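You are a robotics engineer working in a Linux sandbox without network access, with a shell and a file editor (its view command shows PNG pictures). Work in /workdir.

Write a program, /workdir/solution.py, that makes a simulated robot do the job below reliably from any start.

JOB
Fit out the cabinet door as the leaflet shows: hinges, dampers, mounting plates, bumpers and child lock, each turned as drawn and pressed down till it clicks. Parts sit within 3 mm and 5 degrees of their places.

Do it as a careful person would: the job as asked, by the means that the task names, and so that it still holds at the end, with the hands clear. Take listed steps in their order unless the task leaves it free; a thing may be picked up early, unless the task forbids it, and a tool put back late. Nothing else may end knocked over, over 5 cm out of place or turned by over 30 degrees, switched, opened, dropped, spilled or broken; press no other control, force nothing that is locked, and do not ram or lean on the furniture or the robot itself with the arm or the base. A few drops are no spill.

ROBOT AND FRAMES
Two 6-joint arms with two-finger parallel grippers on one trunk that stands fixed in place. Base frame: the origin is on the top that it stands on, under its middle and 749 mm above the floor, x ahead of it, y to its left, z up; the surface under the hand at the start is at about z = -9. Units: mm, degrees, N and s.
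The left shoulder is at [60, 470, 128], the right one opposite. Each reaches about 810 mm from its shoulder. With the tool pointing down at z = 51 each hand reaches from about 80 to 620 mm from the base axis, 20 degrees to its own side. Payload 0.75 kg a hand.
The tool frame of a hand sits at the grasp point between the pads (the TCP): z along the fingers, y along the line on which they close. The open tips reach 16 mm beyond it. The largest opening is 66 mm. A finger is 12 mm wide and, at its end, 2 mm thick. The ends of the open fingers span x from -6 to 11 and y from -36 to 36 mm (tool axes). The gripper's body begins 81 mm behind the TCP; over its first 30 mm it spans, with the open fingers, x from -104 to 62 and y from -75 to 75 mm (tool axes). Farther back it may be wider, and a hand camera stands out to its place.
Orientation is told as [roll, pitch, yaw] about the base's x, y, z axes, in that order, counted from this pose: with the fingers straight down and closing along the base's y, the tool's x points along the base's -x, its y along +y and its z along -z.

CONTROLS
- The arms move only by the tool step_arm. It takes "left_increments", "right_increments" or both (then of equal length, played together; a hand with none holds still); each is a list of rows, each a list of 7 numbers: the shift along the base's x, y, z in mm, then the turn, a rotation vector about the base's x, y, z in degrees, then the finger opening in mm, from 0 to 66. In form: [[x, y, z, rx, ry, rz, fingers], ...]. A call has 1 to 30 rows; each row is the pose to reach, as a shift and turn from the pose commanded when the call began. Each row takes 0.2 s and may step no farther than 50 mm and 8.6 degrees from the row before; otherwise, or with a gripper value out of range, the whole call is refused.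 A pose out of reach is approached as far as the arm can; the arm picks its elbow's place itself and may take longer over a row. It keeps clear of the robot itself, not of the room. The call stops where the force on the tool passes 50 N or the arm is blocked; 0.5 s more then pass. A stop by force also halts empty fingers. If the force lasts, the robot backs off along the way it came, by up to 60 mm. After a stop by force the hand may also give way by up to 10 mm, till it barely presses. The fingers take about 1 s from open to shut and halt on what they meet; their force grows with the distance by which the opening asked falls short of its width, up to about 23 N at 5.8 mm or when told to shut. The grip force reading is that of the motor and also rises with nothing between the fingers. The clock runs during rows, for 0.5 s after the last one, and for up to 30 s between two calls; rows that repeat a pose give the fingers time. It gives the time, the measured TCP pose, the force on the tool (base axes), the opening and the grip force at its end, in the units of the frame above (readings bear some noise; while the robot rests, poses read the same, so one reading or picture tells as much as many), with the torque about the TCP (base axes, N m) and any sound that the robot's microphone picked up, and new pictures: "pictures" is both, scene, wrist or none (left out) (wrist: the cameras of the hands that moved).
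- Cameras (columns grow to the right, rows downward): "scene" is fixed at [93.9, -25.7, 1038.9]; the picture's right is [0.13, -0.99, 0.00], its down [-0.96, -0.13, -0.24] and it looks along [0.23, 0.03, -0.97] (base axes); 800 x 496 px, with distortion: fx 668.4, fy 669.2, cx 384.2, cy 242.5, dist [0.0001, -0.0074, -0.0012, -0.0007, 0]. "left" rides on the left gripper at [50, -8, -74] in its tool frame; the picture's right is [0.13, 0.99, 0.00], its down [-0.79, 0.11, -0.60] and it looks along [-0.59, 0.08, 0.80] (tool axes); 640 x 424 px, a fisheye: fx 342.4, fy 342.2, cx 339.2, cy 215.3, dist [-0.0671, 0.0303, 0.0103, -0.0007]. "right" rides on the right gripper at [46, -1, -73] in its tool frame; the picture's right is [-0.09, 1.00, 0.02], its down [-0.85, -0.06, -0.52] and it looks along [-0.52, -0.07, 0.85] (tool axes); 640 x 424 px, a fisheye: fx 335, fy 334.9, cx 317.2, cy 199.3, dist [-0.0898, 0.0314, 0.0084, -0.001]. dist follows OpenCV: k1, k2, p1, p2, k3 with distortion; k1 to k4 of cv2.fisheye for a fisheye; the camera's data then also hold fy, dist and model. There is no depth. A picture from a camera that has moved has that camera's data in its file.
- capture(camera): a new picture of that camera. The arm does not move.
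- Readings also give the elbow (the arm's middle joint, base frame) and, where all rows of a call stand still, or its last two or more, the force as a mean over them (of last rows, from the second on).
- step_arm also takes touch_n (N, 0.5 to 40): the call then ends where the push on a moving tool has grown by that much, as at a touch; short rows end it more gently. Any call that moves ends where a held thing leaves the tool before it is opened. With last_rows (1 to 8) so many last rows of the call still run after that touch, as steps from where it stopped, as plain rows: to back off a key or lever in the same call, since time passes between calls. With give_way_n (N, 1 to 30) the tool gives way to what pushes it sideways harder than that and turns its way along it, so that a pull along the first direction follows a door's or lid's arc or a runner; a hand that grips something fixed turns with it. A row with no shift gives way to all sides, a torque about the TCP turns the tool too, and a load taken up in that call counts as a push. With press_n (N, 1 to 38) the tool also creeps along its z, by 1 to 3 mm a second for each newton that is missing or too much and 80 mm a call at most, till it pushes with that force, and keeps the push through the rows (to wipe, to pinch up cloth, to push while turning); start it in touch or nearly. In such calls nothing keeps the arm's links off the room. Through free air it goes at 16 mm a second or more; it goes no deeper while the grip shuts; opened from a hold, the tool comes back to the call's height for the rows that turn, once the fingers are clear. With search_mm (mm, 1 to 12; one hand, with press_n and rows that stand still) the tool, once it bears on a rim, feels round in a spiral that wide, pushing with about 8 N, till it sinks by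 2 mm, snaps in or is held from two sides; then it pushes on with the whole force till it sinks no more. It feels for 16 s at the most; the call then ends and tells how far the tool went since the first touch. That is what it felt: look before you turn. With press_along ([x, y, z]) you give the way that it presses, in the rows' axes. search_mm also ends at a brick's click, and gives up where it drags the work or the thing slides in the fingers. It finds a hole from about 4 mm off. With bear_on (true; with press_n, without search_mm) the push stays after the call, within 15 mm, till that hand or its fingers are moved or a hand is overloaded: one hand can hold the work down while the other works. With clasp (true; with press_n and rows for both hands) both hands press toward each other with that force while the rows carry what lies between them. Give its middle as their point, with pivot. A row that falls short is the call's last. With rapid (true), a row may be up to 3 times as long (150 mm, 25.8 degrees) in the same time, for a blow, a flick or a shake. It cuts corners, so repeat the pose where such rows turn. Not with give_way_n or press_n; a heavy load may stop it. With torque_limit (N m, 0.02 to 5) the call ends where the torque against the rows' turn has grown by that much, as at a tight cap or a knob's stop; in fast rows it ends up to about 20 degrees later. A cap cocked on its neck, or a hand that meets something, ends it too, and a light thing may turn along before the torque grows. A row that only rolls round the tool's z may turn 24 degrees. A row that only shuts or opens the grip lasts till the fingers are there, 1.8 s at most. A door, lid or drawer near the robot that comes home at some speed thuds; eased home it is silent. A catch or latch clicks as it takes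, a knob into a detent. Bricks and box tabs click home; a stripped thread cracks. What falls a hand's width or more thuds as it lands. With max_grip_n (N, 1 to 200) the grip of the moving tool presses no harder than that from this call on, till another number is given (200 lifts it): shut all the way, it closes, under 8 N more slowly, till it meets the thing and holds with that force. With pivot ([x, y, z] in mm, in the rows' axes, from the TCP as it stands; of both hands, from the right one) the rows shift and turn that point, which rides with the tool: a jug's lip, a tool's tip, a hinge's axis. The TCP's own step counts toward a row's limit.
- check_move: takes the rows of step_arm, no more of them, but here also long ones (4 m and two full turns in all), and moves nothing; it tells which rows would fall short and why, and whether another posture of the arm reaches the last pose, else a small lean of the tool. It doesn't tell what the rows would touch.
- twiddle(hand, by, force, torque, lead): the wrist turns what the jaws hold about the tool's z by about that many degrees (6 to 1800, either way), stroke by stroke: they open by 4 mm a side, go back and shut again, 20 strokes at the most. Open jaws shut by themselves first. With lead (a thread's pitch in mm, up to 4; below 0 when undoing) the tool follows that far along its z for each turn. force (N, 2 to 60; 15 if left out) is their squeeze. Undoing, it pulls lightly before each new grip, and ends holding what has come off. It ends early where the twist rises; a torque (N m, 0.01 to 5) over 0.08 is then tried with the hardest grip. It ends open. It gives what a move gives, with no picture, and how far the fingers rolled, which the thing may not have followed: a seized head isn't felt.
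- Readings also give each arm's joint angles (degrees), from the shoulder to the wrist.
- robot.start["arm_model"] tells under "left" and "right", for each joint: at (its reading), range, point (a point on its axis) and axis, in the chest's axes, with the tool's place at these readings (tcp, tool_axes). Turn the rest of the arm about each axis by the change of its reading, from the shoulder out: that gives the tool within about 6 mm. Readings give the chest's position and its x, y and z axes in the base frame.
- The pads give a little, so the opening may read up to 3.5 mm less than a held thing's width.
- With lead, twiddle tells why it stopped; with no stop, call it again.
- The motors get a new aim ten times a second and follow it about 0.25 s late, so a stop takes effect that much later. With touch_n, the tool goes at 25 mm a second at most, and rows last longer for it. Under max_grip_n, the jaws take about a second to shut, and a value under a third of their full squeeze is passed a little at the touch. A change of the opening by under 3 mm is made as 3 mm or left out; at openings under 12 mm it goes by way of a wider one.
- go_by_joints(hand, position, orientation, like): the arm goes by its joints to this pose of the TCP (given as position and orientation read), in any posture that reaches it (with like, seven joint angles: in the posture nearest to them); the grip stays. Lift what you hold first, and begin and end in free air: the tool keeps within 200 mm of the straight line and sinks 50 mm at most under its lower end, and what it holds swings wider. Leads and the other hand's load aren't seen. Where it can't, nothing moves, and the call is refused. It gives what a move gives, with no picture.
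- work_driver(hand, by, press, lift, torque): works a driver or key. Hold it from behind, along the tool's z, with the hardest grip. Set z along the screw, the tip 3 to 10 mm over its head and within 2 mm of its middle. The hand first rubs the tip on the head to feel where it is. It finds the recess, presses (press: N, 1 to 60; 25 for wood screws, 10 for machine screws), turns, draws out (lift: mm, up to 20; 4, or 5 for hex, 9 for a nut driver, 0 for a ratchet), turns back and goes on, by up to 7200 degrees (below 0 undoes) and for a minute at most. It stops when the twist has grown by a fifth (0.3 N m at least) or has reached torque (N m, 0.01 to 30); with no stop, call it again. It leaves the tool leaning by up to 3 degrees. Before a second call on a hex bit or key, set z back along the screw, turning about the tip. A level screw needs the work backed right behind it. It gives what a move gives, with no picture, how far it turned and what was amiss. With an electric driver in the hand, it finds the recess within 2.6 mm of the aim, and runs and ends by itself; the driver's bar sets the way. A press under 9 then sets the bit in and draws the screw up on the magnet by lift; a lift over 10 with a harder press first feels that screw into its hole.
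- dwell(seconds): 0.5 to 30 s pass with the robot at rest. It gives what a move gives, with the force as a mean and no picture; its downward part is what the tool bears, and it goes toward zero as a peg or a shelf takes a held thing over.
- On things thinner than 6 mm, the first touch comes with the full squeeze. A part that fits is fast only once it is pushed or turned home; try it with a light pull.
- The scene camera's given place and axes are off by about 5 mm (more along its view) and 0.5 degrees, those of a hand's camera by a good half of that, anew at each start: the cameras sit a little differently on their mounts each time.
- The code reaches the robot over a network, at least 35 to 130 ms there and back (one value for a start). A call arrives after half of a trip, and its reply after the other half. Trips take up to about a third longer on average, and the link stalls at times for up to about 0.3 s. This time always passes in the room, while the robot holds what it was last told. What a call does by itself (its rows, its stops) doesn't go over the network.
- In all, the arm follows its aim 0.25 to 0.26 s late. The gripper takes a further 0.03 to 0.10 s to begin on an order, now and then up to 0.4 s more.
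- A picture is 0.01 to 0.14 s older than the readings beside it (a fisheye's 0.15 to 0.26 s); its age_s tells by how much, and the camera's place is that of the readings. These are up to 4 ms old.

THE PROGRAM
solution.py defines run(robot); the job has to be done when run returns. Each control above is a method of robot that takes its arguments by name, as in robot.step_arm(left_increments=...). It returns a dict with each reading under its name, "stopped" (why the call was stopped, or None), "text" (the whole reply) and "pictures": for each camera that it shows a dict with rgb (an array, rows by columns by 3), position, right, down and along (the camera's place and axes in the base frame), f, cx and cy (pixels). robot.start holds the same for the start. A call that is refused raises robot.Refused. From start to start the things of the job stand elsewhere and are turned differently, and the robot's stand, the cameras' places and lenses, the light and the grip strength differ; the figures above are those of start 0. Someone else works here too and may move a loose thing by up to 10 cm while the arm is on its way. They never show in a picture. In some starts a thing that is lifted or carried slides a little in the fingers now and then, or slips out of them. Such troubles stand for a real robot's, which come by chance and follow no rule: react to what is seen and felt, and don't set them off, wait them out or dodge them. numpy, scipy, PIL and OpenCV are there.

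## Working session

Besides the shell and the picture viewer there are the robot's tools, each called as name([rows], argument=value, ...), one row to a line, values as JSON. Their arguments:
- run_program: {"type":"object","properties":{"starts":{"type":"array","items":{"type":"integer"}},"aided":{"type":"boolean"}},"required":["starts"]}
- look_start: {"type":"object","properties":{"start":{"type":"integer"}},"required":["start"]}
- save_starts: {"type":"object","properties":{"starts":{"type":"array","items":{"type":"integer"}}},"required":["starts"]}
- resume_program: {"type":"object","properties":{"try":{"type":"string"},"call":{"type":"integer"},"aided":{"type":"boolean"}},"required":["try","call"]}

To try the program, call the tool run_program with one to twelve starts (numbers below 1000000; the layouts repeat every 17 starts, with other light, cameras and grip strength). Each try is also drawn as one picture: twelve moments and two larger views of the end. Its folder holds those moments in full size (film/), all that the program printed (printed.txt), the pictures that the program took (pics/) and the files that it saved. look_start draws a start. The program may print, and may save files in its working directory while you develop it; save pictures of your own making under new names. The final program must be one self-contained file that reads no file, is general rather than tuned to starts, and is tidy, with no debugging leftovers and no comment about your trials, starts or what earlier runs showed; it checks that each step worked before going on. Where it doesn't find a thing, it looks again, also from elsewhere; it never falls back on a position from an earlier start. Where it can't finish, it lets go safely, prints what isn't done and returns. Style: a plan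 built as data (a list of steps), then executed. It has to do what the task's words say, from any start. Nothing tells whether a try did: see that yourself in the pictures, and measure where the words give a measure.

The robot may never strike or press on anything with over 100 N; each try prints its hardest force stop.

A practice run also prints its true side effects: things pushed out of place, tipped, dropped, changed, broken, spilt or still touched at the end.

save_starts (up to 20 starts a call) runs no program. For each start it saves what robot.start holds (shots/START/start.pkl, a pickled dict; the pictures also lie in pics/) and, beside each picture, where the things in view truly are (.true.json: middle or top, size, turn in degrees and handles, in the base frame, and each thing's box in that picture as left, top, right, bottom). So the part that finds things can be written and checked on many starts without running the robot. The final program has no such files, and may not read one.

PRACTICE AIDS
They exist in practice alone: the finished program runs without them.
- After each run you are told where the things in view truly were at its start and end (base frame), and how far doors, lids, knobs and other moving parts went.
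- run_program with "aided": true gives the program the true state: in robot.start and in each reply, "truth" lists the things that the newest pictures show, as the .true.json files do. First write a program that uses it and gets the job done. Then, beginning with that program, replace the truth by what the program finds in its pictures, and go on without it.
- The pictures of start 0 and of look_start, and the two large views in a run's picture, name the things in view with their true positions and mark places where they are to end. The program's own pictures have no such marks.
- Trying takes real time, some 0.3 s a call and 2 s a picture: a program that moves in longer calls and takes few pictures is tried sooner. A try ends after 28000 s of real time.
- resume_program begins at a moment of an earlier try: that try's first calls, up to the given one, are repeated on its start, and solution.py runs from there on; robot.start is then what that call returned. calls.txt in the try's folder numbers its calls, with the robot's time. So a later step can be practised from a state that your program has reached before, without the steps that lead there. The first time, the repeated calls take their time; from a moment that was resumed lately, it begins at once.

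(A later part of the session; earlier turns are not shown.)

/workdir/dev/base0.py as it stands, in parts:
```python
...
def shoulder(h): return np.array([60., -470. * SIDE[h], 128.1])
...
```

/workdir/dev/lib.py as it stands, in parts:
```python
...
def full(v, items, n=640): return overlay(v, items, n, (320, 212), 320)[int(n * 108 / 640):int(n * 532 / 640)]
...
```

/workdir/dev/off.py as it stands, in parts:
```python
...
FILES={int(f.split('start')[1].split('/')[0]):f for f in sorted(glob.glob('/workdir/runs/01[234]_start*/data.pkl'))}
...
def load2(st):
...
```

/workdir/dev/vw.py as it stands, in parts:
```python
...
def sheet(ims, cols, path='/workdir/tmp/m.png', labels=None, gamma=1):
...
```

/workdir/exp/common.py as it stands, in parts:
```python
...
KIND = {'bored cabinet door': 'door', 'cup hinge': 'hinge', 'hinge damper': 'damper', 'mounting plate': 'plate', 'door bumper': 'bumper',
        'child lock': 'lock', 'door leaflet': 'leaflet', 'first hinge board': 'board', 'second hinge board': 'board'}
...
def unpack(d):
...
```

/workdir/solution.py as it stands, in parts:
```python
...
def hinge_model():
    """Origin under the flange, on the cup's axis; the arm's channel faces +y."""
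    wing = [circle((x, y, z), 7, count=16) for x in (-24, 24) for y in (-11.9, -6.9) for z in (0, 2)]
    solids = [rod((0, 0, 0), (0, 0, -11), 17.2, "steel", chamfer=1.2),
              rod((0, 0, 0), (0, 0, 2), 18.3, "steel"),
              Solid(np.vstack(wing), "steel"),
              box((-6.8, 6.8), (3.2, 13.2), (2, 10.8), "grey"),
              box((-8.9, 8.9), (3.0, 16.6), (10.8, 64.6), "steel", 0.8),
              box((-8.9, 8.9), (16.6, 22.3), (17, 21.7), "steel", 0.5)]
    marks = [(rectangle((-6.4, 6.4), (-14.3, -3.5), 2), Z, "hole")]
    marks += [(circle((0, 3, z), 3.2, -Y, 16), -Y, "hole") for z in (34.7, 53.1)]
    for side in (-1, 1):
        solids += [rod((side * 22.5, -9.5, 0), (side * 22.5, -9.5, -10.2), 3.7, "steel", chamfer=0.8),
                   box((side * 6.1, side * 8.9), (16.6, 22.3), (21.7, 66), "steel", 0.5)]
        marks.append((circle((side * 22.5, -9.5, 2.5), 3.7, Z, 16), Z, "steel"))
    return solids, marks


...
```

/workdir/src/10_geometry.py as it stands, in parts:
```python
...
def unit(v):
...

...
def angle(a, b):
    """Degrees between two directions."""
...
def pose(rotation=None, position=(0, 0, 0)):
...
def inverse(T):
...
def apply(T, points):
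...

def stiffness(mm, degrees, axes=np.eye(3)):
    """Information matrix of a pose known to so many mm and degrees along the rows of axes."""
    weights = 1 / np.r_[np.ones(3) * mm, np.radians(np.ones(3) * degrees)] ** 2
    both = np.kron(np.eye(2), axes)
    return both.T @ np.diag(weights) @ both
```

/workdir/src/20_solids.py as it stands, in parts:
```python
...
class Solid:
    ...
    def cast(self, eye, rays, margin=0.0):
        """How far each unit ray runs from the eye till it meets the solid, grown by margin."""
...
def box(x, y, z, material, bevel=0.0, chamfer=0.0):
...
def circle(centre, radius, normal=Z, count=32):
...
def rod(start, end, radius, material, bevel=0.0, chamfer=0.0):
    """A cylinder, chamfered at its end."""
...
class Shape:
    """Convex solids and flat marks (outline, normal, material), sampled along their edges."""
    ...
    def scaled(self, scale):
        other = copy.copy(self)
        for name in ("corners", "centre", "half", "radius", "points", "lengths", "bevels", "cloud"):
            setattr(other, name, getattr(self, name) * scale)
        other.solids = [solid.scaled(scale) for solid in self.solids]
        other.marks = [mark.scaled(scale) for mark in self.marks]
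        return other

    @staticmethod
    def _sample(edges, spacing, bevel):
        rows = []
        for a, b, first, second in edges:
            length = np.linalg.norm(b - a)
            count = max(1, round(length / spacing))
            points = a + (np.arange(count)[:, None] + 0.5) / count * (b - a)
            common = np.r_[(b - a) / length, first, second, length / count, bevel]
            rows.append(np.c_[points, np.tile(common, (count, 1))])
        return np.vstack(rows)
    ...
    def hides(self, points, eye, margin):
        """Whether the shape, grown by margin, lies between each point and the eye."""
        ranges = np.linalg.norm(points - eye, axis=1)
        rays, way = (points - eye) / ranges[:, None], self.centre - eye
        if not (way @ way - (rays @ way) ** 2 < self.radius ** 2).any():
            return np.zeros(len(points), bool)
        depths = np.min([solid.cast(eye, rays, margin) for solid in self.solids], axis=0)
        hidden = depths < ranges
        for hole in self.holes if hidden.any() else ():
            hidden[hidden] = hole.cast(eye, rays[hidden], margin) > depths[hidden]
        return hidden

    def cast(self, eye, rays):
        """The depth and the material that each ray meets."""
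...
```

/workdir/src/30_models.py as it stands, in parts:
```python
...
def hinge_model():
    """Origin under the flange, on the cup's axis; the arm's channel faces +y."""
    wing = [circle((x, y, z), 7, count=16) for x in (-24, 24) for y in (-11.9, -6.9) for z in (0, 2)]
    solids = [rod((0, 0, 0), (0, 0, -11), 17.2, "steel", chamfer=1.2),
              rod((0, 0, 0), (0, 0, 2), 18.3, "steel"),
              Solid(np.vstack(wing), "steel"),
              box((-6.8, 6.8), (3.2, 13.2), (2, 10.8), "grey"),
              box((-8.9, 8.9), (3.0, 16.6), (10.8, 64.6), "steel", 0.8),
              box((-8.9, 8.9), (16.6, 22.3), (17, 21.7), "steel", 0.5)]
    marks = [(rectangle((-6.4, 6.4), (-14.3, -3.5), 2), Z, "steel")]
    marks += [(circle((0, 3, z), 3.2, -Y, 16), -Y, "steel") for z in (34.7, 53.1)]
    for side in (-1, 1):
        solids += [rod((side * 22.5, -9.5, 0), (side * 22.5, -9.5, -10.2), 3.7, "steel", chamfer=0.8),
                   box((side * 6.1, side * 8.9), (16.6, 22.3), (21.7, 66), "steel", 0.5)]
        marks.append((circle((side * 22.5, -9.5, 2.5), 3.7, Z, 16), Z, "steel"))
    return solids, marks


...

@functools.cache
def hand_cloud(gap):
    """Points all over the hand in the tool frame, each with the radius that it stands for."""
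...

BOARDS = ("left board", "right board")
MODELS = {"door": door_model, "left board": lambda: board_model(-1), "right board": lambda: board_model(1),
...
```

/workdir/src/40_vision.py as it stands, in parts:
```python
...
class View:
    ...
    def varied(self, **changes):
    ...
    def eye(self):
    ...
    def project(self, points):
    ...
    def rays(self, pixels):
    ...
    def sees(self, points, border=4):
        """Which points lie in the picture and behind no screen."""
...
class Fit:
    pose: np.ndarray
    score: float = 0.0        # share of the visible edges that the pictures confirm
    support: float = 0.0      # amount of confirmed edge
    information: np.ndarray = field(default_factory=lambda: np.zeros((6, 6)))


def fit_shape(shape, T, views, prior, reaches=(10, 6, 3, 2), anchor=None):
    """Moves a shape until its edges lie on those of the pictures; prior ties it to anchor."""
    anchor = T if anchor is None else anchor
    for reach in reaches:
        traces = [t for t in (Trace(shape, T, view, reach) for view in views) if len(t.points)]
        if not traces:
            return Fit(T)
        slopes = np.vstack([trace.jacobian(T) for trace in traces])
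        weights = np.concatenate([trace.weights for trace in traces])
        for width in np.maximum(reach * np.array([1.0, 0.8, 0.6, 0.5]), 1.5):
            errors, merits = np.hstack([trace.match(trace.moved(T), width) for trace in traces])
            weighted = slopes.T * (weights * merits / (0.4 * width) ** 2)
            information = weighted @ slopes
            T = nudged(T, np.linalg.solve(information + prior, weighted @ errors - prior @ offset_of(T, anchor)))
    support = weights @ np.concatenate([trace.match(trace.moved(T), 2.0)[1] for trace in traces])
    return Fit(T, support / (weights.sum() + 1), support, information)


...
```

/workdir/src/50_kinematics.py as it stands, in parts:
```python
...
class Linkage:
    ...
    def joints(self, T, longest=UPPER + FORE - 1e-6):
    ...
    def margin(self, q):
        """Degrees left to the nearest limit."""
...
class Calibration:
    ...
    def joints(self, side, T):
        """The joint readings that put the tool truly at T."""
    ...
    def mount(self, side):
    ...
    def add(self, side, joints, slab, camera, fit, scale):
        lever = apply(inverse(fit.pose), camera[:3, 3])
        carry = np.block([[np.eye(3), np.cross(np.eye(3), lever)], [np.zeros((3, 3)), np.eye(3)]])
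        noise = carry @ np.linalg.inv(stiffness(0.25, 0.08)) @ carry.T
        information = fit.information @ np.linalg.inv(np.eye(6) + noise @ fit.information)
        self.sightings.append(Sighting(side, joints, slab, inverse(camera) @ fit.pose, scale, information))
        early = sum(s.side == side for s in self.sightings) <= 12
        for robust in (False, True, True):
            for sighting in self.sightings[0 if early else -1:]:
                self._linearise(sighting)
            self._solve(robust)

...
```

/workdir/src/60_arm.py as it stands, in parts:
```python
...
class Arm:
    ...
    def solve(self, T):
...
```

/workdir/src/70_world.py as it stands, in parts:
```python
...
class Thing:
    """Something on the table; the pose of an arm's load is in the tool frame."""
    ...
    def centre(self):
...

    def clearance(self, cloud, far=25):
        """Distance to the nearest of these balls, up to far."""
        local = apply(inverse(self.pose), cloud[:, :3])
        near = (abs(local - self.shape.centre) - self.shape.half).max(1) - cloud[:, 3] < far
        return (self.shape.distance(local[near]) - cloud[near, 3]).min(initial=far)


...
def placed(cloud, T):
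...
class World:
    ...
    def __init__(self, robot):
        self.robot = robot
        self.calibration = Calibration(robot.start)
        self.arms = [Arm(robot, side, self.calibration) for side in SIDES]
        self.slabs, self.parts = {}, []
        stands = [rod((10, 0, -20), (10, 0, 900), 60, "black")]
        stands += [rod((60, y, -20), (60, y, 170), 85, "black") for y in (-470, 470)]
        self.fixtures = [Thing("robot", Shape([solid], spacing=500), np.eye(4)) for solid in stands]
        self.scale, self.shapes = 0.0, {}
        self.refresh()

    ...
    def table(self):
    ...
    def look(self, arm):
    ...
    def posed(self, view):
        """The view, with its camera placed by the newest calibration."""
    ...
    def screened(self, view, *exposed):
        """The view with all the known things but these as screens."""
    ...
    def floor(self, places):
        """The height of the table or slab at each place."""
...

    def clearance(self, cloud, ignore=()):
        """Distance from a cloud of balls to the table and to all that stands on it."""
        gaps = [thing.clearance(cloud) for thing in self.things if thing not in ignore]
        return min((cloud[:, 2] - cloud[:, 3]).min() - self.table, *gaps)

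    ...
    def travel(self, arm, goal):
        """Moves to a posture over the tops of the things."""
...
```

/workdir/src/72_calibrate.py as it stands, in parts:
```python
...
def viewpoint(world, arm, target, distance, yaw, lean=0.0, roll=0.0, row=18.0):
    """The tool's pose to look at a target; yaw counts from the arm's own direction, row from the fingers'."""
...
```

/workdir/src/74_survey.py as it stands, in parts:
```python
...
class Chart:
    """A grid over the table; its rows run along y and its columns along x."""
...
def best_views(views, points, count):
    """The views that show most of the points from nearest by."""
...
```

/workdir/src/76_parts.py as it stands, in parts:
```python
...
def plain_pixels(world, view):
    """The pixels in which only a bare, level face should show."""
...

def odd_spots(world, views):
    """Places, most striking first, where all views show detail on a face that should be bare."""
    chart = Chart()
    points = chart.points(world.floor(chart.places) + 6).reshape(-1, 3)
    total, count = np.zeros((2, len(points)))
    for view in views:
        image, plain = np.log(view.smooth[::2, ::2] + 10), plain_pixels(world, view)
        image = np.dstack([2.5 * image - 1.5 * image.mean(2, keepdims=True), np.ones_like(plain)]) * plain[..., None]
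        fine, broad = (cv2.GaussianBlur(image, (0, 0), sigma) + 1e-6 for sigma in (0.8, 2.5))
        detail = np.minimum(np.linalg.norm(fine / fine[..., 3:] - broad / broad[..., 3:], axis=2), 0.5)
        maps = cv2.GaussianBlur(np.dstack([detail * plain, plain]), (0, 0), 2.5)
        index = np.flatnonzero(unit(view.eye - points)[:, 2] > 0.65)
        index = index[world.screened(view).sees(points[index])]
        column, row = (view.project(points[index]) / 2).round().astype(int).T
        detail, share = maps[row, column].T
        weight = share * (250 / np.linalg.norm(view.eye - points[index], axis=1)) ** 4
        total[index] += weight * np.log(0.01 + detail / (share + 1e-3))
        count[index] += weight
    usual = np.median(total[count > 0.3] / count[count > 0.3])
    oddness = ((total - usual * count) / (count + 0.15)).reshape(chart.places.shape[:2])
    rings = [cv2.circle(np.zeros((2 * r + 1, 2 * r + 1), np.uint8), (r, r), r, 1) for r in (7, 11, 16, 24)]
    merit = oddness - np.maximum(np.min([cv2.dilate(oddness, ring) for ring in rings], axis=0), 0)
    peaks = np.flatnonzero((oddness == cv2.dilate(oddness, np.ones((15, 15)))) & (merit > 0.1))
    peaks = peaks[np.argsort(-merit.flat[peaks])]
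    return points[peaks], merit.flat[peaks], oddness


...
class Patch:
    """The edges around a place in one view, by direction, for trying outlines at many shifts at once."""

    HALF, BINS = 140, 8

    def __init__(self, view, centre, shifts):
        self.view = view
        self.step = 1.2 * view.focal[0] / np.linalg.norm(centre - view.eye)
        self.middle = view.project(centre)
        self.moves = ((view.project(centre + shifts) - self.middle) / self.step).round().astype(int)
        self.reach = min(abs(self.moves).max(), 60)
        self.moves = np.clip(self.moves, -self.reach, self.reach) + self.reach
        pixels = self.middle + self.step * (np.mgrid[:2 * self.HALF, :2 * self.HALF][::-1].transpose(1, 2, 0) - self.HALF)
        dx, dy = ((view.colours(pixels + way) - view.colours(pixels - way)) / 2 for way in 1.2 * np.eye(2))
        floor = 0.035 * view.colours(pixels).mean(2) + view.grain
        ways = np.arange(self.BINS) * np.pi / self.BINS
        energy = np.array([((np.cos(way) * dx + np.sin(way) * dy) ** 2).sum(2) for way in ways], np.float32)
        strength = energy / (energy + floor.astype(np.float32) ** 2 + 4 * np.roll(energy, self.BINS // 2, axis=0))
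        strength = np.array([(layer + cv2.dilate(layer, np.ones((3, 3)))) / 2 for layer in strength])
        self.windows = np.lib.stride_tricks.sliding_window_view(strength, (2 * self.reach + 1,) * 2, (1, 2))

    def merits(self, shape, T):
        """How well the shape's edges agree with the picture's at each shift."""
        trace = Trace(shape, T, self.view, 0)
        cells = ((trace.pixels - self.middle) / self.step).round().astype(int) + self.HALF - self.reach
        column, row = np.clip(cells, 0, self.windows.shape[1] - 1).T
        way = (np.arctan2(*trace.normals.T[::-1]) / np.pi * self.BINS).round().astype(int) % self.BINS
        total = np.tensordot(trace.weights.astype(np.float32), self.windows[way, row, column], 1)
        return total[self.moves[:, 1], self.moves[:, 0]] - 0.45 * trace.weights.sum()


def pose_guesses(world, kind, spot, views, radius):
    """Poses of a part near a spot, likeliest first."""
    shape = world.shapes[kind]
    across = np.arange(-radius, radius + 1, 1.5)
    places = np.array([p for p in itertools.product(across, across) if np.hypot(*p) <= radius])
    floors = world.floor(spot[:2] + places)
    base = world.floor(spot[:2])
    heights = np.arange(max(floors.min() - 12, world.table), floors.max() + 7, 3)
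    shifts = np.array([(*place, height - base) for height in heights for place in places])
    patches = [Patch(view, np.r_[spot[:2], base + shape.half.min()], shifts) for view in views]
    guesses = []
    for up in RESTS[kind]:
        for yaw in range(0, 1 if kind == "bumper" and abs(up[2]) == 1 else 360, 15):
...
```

```bash
cd /workdir/dev && cat > v5.py <<'E'
from off import *
ims=[]
for st,kind,sg in ((105,'lock',-1),(111,'damper',1),(116,'lock',-1)):
    D,w,A=load2(st); print(w.table,w.fix[:3,3])
    S=Shape([box((-50,170),(sg*360,sg*580),(w.table,1),'black'),rod((60,sg*470,1),(60,sg*470,60),85,'black')],spacing=4)
    for t,vs in D['close']:
        if KIND[t['name']]==kind and t['centre'][1]*sg>0:
            ims+=[full(w.posed(unpack(d)),[(S,np.eye(4))]) for d in vs]
sheet(ims[:9],3,gamma=.7)
E
python3 v5.py
```

```text
-6.759940954481761 [ 0.76 -1.77 -0.76]
-8.483739041775296 [-2.87  0.32  0.52]
-1.2384110898458975 [-1.64 -0.8  -0.24]
```

View /workdir/tmp/m.png

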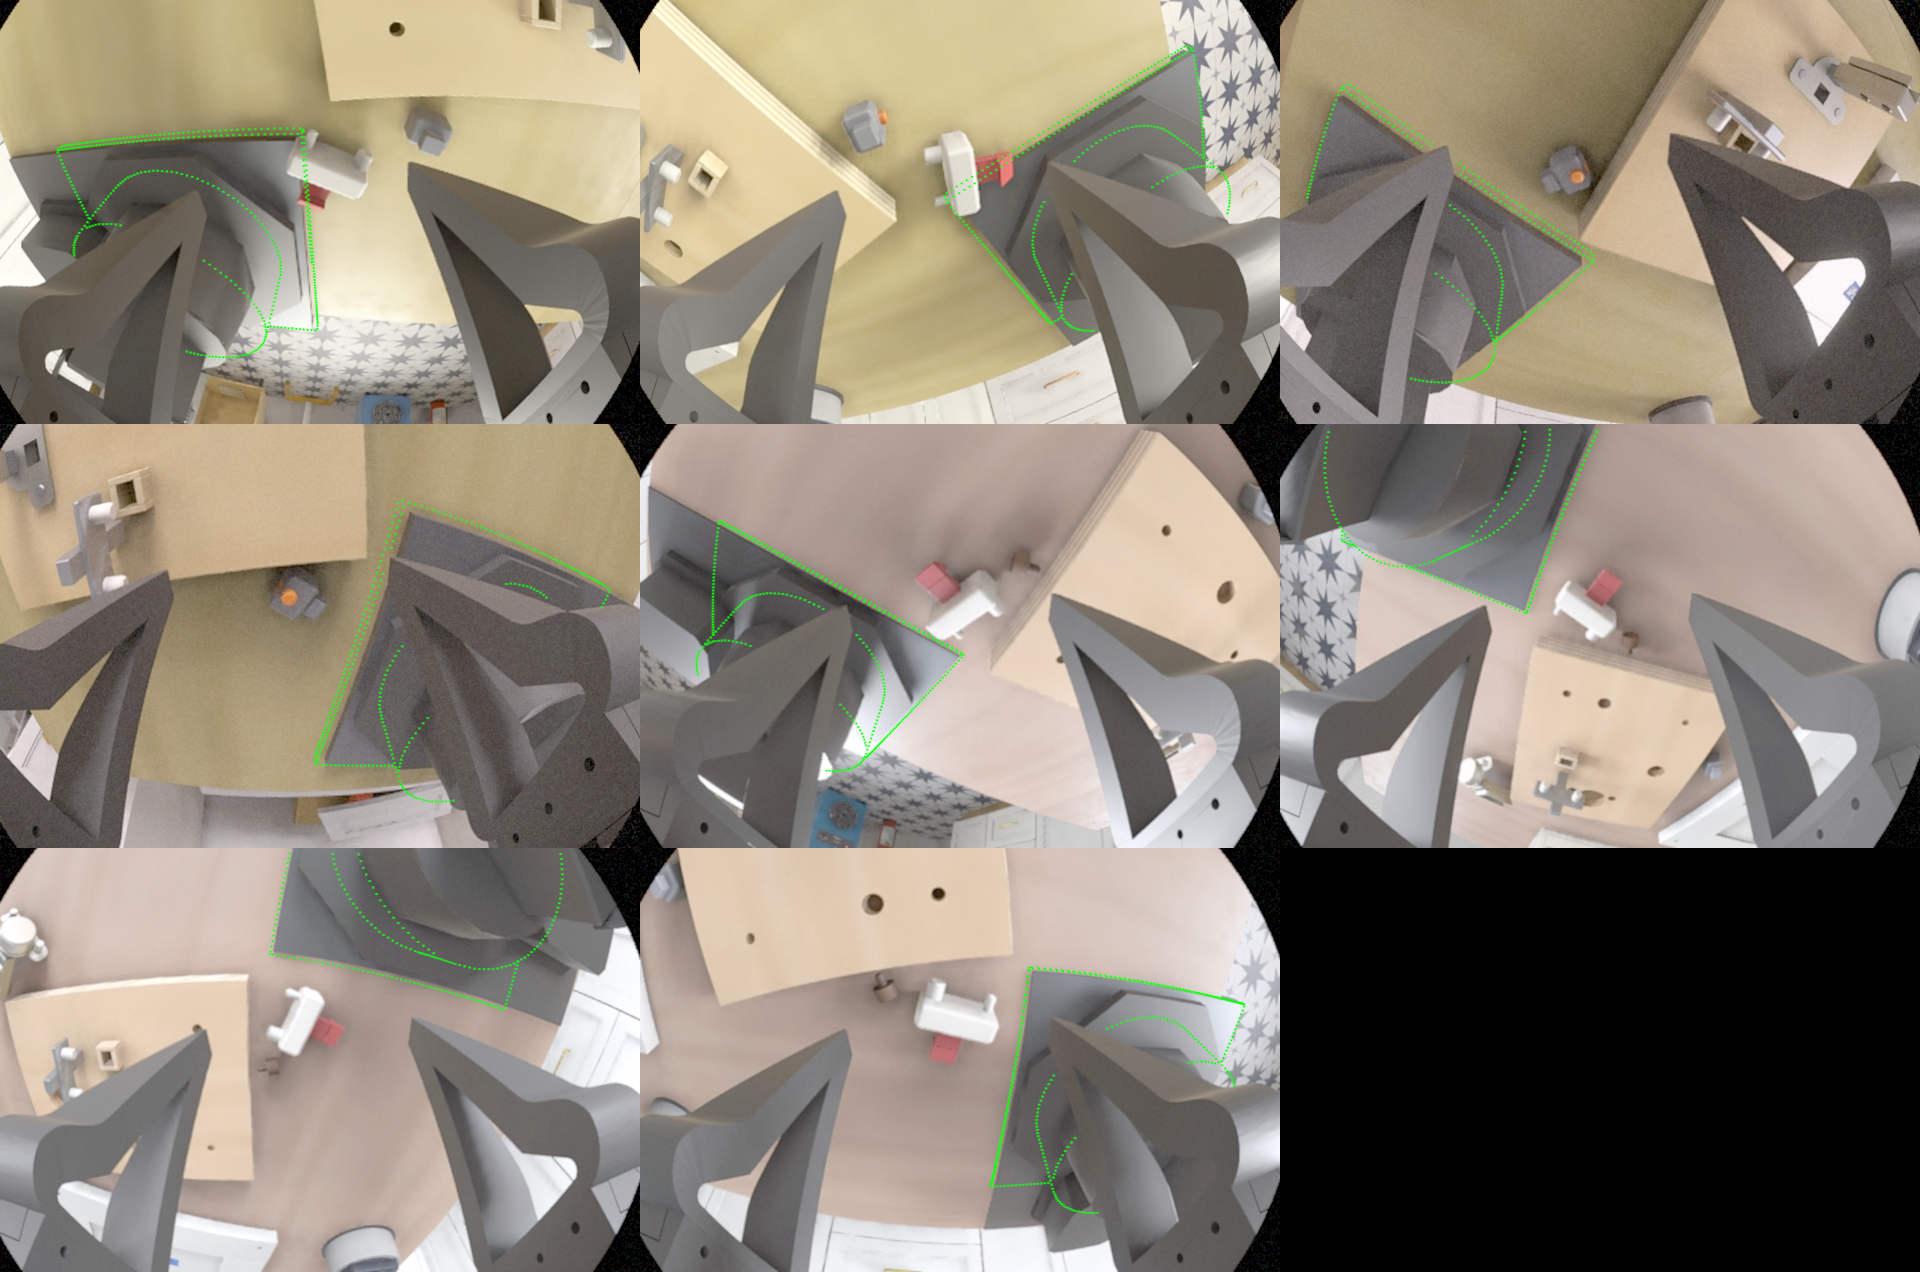

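```bash
cd /workdir
python3 - <<'E'
s=open('src/10_geometry.py').read()
a=s.index('def stiffness')
s=s[:a]+'''def stiffness(mm, degrees, frame=np.eye(4)):
    """Information matrix of a pose that is known to so many mm and degrees at a frame that rides on it."""
    weights = 1 / np.r_[np.ones(3) * mm, np.radians(np.ones(3) * degrees)] ** 2
    axes = frame[:3, :3].T
    carry = np.block([[axes, np.cross(frame[:3, 3], axes)], [np.zeros((3, 3)), axes]])
    return carry.T @ np.diag(weights) @ carry


'''
open('src/10_geometry.py','w').write(s)

s=open('src/40_vision.py').read()
s=s.replace('''    support: float = 0.0      # amount of confirmed edge
''','''    support: float = 0.0      # amount of confirmed edge
    merit: float = 0.0        # the same, beyond what chance would give
''').replace("return Fit(T, support / (weights.sum() + 1), support, information)","return Fit(T, support / (weights.sum() + 1), support, support - 0.35 * weights.sum(), information)")
open('src/40_vision.py','w').write(s)

s=open('src/50_kinematics.py').read()
a=s.index("        lever = apply(inverse(fit.pose)"); b=s.index("        information = fit.information @")
s=s[:a]+"        noise = np.linalg.inv(stiffness(0.25, 0.08, inverse(fit.pose) @ camera))\n"+s[b:]
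open('src/50_kinematics.py','w').write(s)

s=open('src/76_parts.py').read()
a=s.index('def odd_spots'); b=s.index('RESTS = ')
s=s[:a]+'''def oddness(world, views, chart):
    """How much detail all the views show on each cell of a face that should be bare."""
    points = chart.points(world.floor(chart.places) + 6).reshape(-1, 3)
    total, count = np.zeros((2, len(points)))
    for view in views:
        image, plain = np.log(view.smooth[::2, ::2] + 10), plain_pixels(world, view)
        image = np.dstack([2.5 * image - 1.5 * image.mean(2, keepdims=True), np.ones_like(plain)]) * plain[..., None]
        fine, broad = (cv2.GaussianBlur(image, (0, 0), sigma) + 1e-6 for sigma in (0.8, 2.5))
        detail = np.minimum(np.linalg.norm(fine / fine[..., 3:] - broad / broad[..., 3:], axis=2), 0.5)
        maps = cv2.GaussianBlur(np.dstack([detail * plain, plain]), (0, 0), 2.5)
        index = np.flatnonzero(unit(view.eye - points)[:, 2] > 0.65)
        index = index[world.screened(view).sees(points[index])]
        column, row = (view.project(points[index]) / 2).round().astype(int).T
        detail, share = maps[row, column].T
        weight = share * (250 / np.linalg.norm(view.eye - points[index], axis=1)) ** 4
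        total[index] += weight * np.log(0.01 + detail / (share + 1e-3))
        count[index] += weight
    usual = np.median(total[count > 0.3] / count[count > 0.3])
    on_robot = (points[:, 0] < 180) & (abs(points[:, 1]) > 350)
    odd = (np.maximum(total - usual * count, 0) / (count + 0.15) * ~on_robot).reshape(chart.places.shape[:2])
    return cv2.morphologyEx(odd, cv2.MORPH_TOPHAT, np.ones((31, 31)))


def odd_spots(world, chart, odd, radius):
    """Places within reach where something of that radius stands out, and the larger holes; each with its oddness."""
    size = round(1.4 * radius / chart.CELL)
    ring = cv2.circle(np.zeros((2 * size + 1, 2 * size + 1), np.uint8), (size, size), size, 1)
    odd = cv2.GaussianBlur(odd, (0, 0), 0.3 * (radius - 6) / chart.CELL)
    merits = odd - 0.7 * cv2.dilate(odd, ring)
    reach = np.min([np.linalg.norm(chart.places - arm.linkage.shoulder[:2], axis=2) for arm in world.arms], axis=0)
    peaks = (odd == cv2.dilate(odd, np.ones((11, 11)))) & (merits > 0.15) & (reach < 680)
    spots = sorted(zip(merits[peaks], chart.places[peaks]), key=lambda spot: -spot[0])[:12]
    spots += [(0, apply(slab.pose, hole.centre)[:2])
              for slab in world.slabs.values() for hole in slab.shape.holes if hole.radius > 9.8 * world.scale]
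    return [(merit, np.r_[place, world.floor(place) + 6]) for merit, place in spots]


'''+s[b:]
s=s.replace('''    HALF, BINS = 140, 8

    def __init__(self, view, centre, shifts):
        self.view = view
        self.step = 1.2 * view.focal[0] / np.linalg.norm(centre - view.eye)
        self.middle = view.project(centre)
        self.moves = ((view.project(centre + shifts) - self.middle) / self.step).round().astype(int)
        self.reach = min(abs(self.moves).max(), 60)
        self.moves = np.clip(self.moves, -self.reach, self.reach) + self.reach
        pixels = self.middle + self.step * (np.mgrid[:2 * self.HALF, :2 * self.HALF][::-1].transpose(1, 2, 0) - self.HALF)
''','''    BINS = 8

    def __init__(self, view, centre, radius, shifts):
        self.view, self.middle = view, view.project(centre)
        self.step = 1.2 * view.focal[0] / np.linalg.norm(centre - view.eye)
        moves = ((view.project(centre + shifts) - self.middle) / self.step).round().astype(int)
        reach, self.half = abs(moves).max(), round(1.3 * radius) + 4
        self.moves, size = moves + reach, self.half + reach
        pixels = self.middle + self.step * np.mgrid[-size:size + 1, -size:size + 1].T
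''').replace("(2 * self.reach + 1,) * 2","(2 * reach + 1,) * 2").replace("+ self.HALF - self.reach","+ self.half")
s=s.replace("patches = [Patch(view, np.r_[spot[:2], base + shape.half.min()], shifts) for view in views]","patches = [Patch(view.varied(screens=view.screens[:1]), np.r_[spot[:2], base + shape.half.min()], shape.radius, shifts)\n               for view in views]")
s+='''def without_rims(world, view):
    """The view with the rims of the slabs' holes blanked, which could pass for round parts."""
    mask = view.field.astype(np.uint8)
    for slab in world.slabs.values():
        for hole in slab.shape.holes:
            for ring in (hole.points[:, 2] > hole.centre[2], hole.points[:, 2] < hole.centre[2]):
                pixels = view.project(apply(slab.pose, hole.points[ring])).round().astype(np.int32)
                cv2.polylines(mask, [cv2.convexHull(pixels)], True, 0, 4)
    return view.varied(field=mask > 0)


def recognise(world, kind, spot, views, radius=None):
    """The best fit of such a part near a spot, among those that rest on something."""
    shape, best = world.shapes[kind], Fit(pose(None, spot))
    around = spot + np.array(list(itertools.product((-9, 9), (-9, 9), (0, 12))))
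    views = [without_rims(world, view) for view in best_views([world.screened(view) for view in views], around, 4)]
    if len(views) > 1:
        for T in pose_guesses(world, kind, spot, views, radius or 7 + shape.radius / 2)[:8]:
            fit = fit_shape(shape, T, views, stiffness(3, 10), (6, 4, 2))
            gaps = world.gaps(placed(shape.cloud, fit.pose))
            if fit.merit > best.merit and gaps.min() < 2.5 and np.mean(gaps < -2) < 0.08:
                best = fit
    return best


def close_views(world, spot, height):
    """Pictures of a spot from all round, with the hand at least that high over the table."""
    arm = world.nearest_arm(spot)
    if arm.load is None:
        arm.opening = 66.0
    cloud, postures = world.cloud(arm), []
    around = spot + np.array(list(itertools.product((-6, 0, 6), (-6, 0, 6), (0,))))
    for yaw in (-130, -45, 45, 130):
        choices = []
        for twist, lean, roll in itertools.product((0, -25, 25), (0, -15, 15, 35), (0, -15, 15)):
            for distance in (165, 190, 215, 245, 280):
                T = viewpoint(world, arm, spot, distance, yaw + twist, lean, roll, 26 if arm.load is None else 10)
                eye, q = apply(T, world.calibration.mount(arm.side)[:3, 3]), arm.solve(T)
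                hand = placed(cloud, T)
                if arm.linkage.margin(q) > 1 and hand[:, 2].min() > world.table + height and world.clearance(hand) > 22:
                    hidden = np.any([thing.hides(around, eye) for thing in world.things], axis=0).mean()
                    slant = abs(angle(eye - spot, Z) - 27)
                    choices.append((distance + 120 * hidden + 1.5 * slant + 0.4 * np.abs([twist, lean, roll]).sum(), q))
                    break
        postures += [q for _, q in sorted(choices, key=lambda choice: choice[0])[:1]]
    views = []
    for q in sorted(postures, key=lambda q: q[5] * -np.sign(arm.joints[5])):
        world.travel(arm, q)
        views.append(world.look(arm))
    return views


def find_parts(world, views):
    """Adds the lacking parts that the views show plainly; returns the doubtful spots, likeliest first."""
    chart, doubts = Chart(), []
    for kind in world.lacking():
        for odd, spot in odd_spots(world, chart, oddness(world, views, chart), world.shapes[kind].radius):
            if kind in world.lacking():
                fit = recognise(world, kind, spot, views)
                if fit.merit > 12 and kind != "bumper":
                    world.parts.append(Thing(kind, world.shapes[kind], fit.pose))
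                else:
                    doubts.append((fit.merit + 8 * odd, kind, spot))
    return [(m, kind, spot) for m, kind, spot in sorted(doubts, key=lambda doubt: -doubt[0]) if kind in world.lacking()]


'''
open('src/76_parts.py','w').write(s)

s=open('src/70_world.py').read()
a=s.index('    def clearance(self, cloud, far=25)'); b=s.index('@functools.cache\ndef finger_screen')
s=s[:a]+'''    def gaps(self, cloud, far=25.0):
        """Distance to each of these balls, up to far."""
        local, gaps = (cloud[:, :3] - self.pose[:3, 3]) @ self.pose[:3, :3], np.full(len(cloud), far)
        near = (abs(local - self.shape.centre) - self.shape.half).max(1) - cloud[:, 3] < far
        if near.any():
            gaps[near] = np.minimum(self.shape.distance(local[near]) - cloud[near, 3], far)
        return gaps

    def hides(self, points, eye):
        back = inverse(self.pose)
        return self.shape.hides(apply(back, points), apply(back, eye), 0)


'''+s[b:]
a=s.index('    def clearance(self, cloud, ignore'); b=s.index('    @staticmethod\n    def cloud')
s=s[:a]+'''    def gaps(self, cloud):
        """Distance from each ball of a cloud to the table and to all that stands on it."""
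        return np.min([cloud[:, 2] - cloud[:, 3] - self.table] + [thing.gaps(cloud) for thing in self.things], axis=0)

    def clearance(self, cloud):
        return self.gaps(cloud).min()

    def nearest_arm(self, place):
        return min(self.arms, key=lambda arm: np.linalg.norm(arm.linkage.shoulder - place))

    def lacking(self):
        """The kinds of part, largest first, of which one is not accounted for."""
        known = [thing.kind for thing in self.things + [arm.load for arm in self.arms if arm.load]]
        return [kind for kind, count in COUNTS.items() if known.count(kind) < count]

'''+s[b:]
s=s.replace('''        stands += [rod((60, y, -20), (60, y, 170), 85, "black") for y in (-470, 470)]
        self.fixtures = [Thing("robot", Shape([solid], spacing=500), np.eye(4)) for solid in stands]''','''        stands += [[rod((60, y, -20), (60, y, top), radius, "black") for top, radius in ((170, 78), (9, 98))] for y in (-470, 470)]
        self.fixtures = [Thing("robot", Shape(solids, spacing=500), np.eye(4)) for solids in stands]''').replace('stands = [rod((10, 0, -20), (10, 0, 900), 60, "black")]','stands = [[rod((10, 0, -20), (10, 0, 900), 60, "black")]]')
open('src/70_world.py','w').write(s)
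s=open('src/30_models.py').read()
s=s.replace('BOARDS = (','COUNTS = {"hinge": 2, "plate": 2, "lock": 1, "damper": 2, "bumper": 2}\nBOARDS = (').replace('''(-14.3, -3.5), 2), Z, "steel")]''','''(-14.3, -3.5), 2), Z, "hole")]''')
open('src/30_models.py','w').write(s)
s=open('src/20_solids.py').read()
s=s.replace('''            hidden[hidden] = hole.cast(eye, rays[hidden], margin) > depths[hidden]
''','''            inside = hidden & (np.linalg.norm(points - hole.centre, axis=1) < hole.radius)
            inside[inside] = hole.distance(points[inside]) < 1
            hidden[inside] = hole.cast(eye, rays[inside], margin) > depths[inside]
''')
open('src/20_solids.py','w').write(s)
E
cd dev && cat > v6.py <<'E'
from off import *
for st in (map(int,sys.argv[1:]) if sys.argv[1:] else FILES):
    D,w,A=load2(st); t0=time.time(); T=[t for t in D['truth'] if KIND[t['name']] in COUNTS]; C=apply(w.fix,[t['centre'] for t in T])
    Q=find_parts(w,A)
    def tag(p,k=None):
        d=np.linalg.norm((C-p)[:,:2],axis=1); j=d.argmin(); return (KIND[T[j]['name']][0].upper()+'%d'%d[j]) if d[j]<30 else '-'
    print(st,'%.0fs'%(time.time()-t0),' '.join(p.kind[0]+tag(p.centre) for p in w.parts),'|',' '.join('%s%s:%.0f'%(k[0],tag(p),m) for m,k,p in Q[:12]),flush=True)
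E
export OMP_NUM_THREADS=1 OPENBLAS_NUM_THREADS=1; python3 v6.py 7 102 103 104 105 106 107 108 110 > /tmp/a.txt & python3 v6.py 111 112 113 114 115 116 117 118; wait; cat /tmp/a.txt
```

```text
111 54s hH0 hH0 pP1 pP0 lL0 dD0 dD0 | bB2:14 bB8:10 bP26:9 bP12:7 bH26:6 bP15:6 b-:6 bH29:6 bD19:6 bD19:6 bL21:5 b-:5
112 50s hH0 hH0 pP1 pP0 lL0 dD1 dD0 | bB2:25 b-:10 bH2:7 bB3:7 b-:6 bH27:5 bH24:5 bL24:5 b-:5 b-:5 bH1:5 b-:5
113 62s hH0 hH0 pP0 pP0 lL0 dD0 | dD9:20 bB3:20 bB4:14 dB3:12 dB2:12 bH1:7 b-:7 bD9:6 d-:6 bL26:6 bD18:6 b-:5
114 51s hH0 hH0 pP0 pP0 lL0 dD0 dD0 | bB2:24 bB1:11 bP21:9 b-:7 bH2:6 bH1:6 bL28:6 bD17:5 b-:5 b-:5 b-:4 b-:4
115 56s hH0 hH0 pP0 pP1 lL0 dD0 dD0 | bB2:26 bB1:12 bP14:10 bD21:7 b-:5 bL29:5 b-:5 b-:5 b-:5 bH1:4 bH1:4 b-:4
116 40s hH0 hH0 pP0 pP0 lL0 dD0 dD0 | bB3:19 b-:13 bB4:11 bP22:9 bL17:6 bH20:6 b-:5 b-:5 bP4:5 b-:5 b-:5 b-:4
117 44s hH0 hH1 pP0 pP0 lL1 dD0 dD1 | bB4:14 bB2:14 bD20:10 b-:8 bH23:7 bP7:6 bD18:6 b-:6 b-:6 b-:6 b-:6 bH2:5
118 59s hH0 hH0 pP0 pP0 lL0 dD0 | bB0:24 dD2:19 dB0:14 d-:9 bP23:9 dB1:9 bL26:8 bB3:7 b-:7 bP17:7 bP27:6 dP25:6
7 46s hH0 hH0 pP0 pP0 lL0 dD0 dD0 | bB2:12 bB2:9 b-:7 b-:7 b-:6 b-:6 b-:6 bP19:6 bD16:5 b-:5 bD16:5 b-:5
102 51s hH0 hH0 pP1 pP0 lL0 dD0 dD0 | bB1:26 bB3:14 bP19:11 bL15:9 b-:8 bD21:6 bH1:6 bL15:6 b-:6 bD23:6 bH1:6 b-:5
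103 53s hH1 hH0 pP0 pP0 lL1 dD0 dD1 | bB4:17 bB2:15 bP23:8 bP3:7 bH19:6 bD19:5 b-:5 b-:5 bH2:5 b-:5 bL18:5 bD13:5
104 51s hH0 hH0 pP0 pP0 lL0 dD0 dD0 | bB3:23 bB4:22 bP20:12 b-:9 b-:8 bP13:7 b-:7 b-:6 bH1:6 bD17:6 bH29:5 bH20:5
105 56s hH0 hH0 pP0 pP0 lL0 dD0 dD0 | bB3:24 bP20:11 bB2:10 bP29:7 bH1:6 bH1:6 bP11:6 b-:5 bD18:5 bL20:5 b-:4 b-:4
106 46s hH0 hH1 pP1 pP0 lL0 dD0 dD0 | bB3:24 bB2:22 b-:9 bH0:7 bL15:7 bD19:7 bP17:6 b-:6 bL15:5 bL21:5 bD16:5 b-:5
107 52s hH0 hH1 pP1 pP0 lL0 dD0 dD0 | bB5:22 bP17:14 bB1:12 b-:12 b-:8 b-:7 b-:6 bD20:6 b-:6 bL14:5 b-:5 bD24:5
108 53s hH1 hH1 pP0 pP0 lL1 dD0 dD0 | bP11:12 bB2:9 bB4:9 bL17:7 bH21:6 b-:6 bH2:6 bH26:6 bP13:6 b-:6 b-:6 bH18:5
110 52s hH0 hH0 pP0 pP0 lL0 dD0 dD0 | bB4:19 bP23:10 bL15:8 b-:6 b-:6 b-:6 bH2:5 bD18:5 b-:5 b-:5 b-:5 b-:4
```

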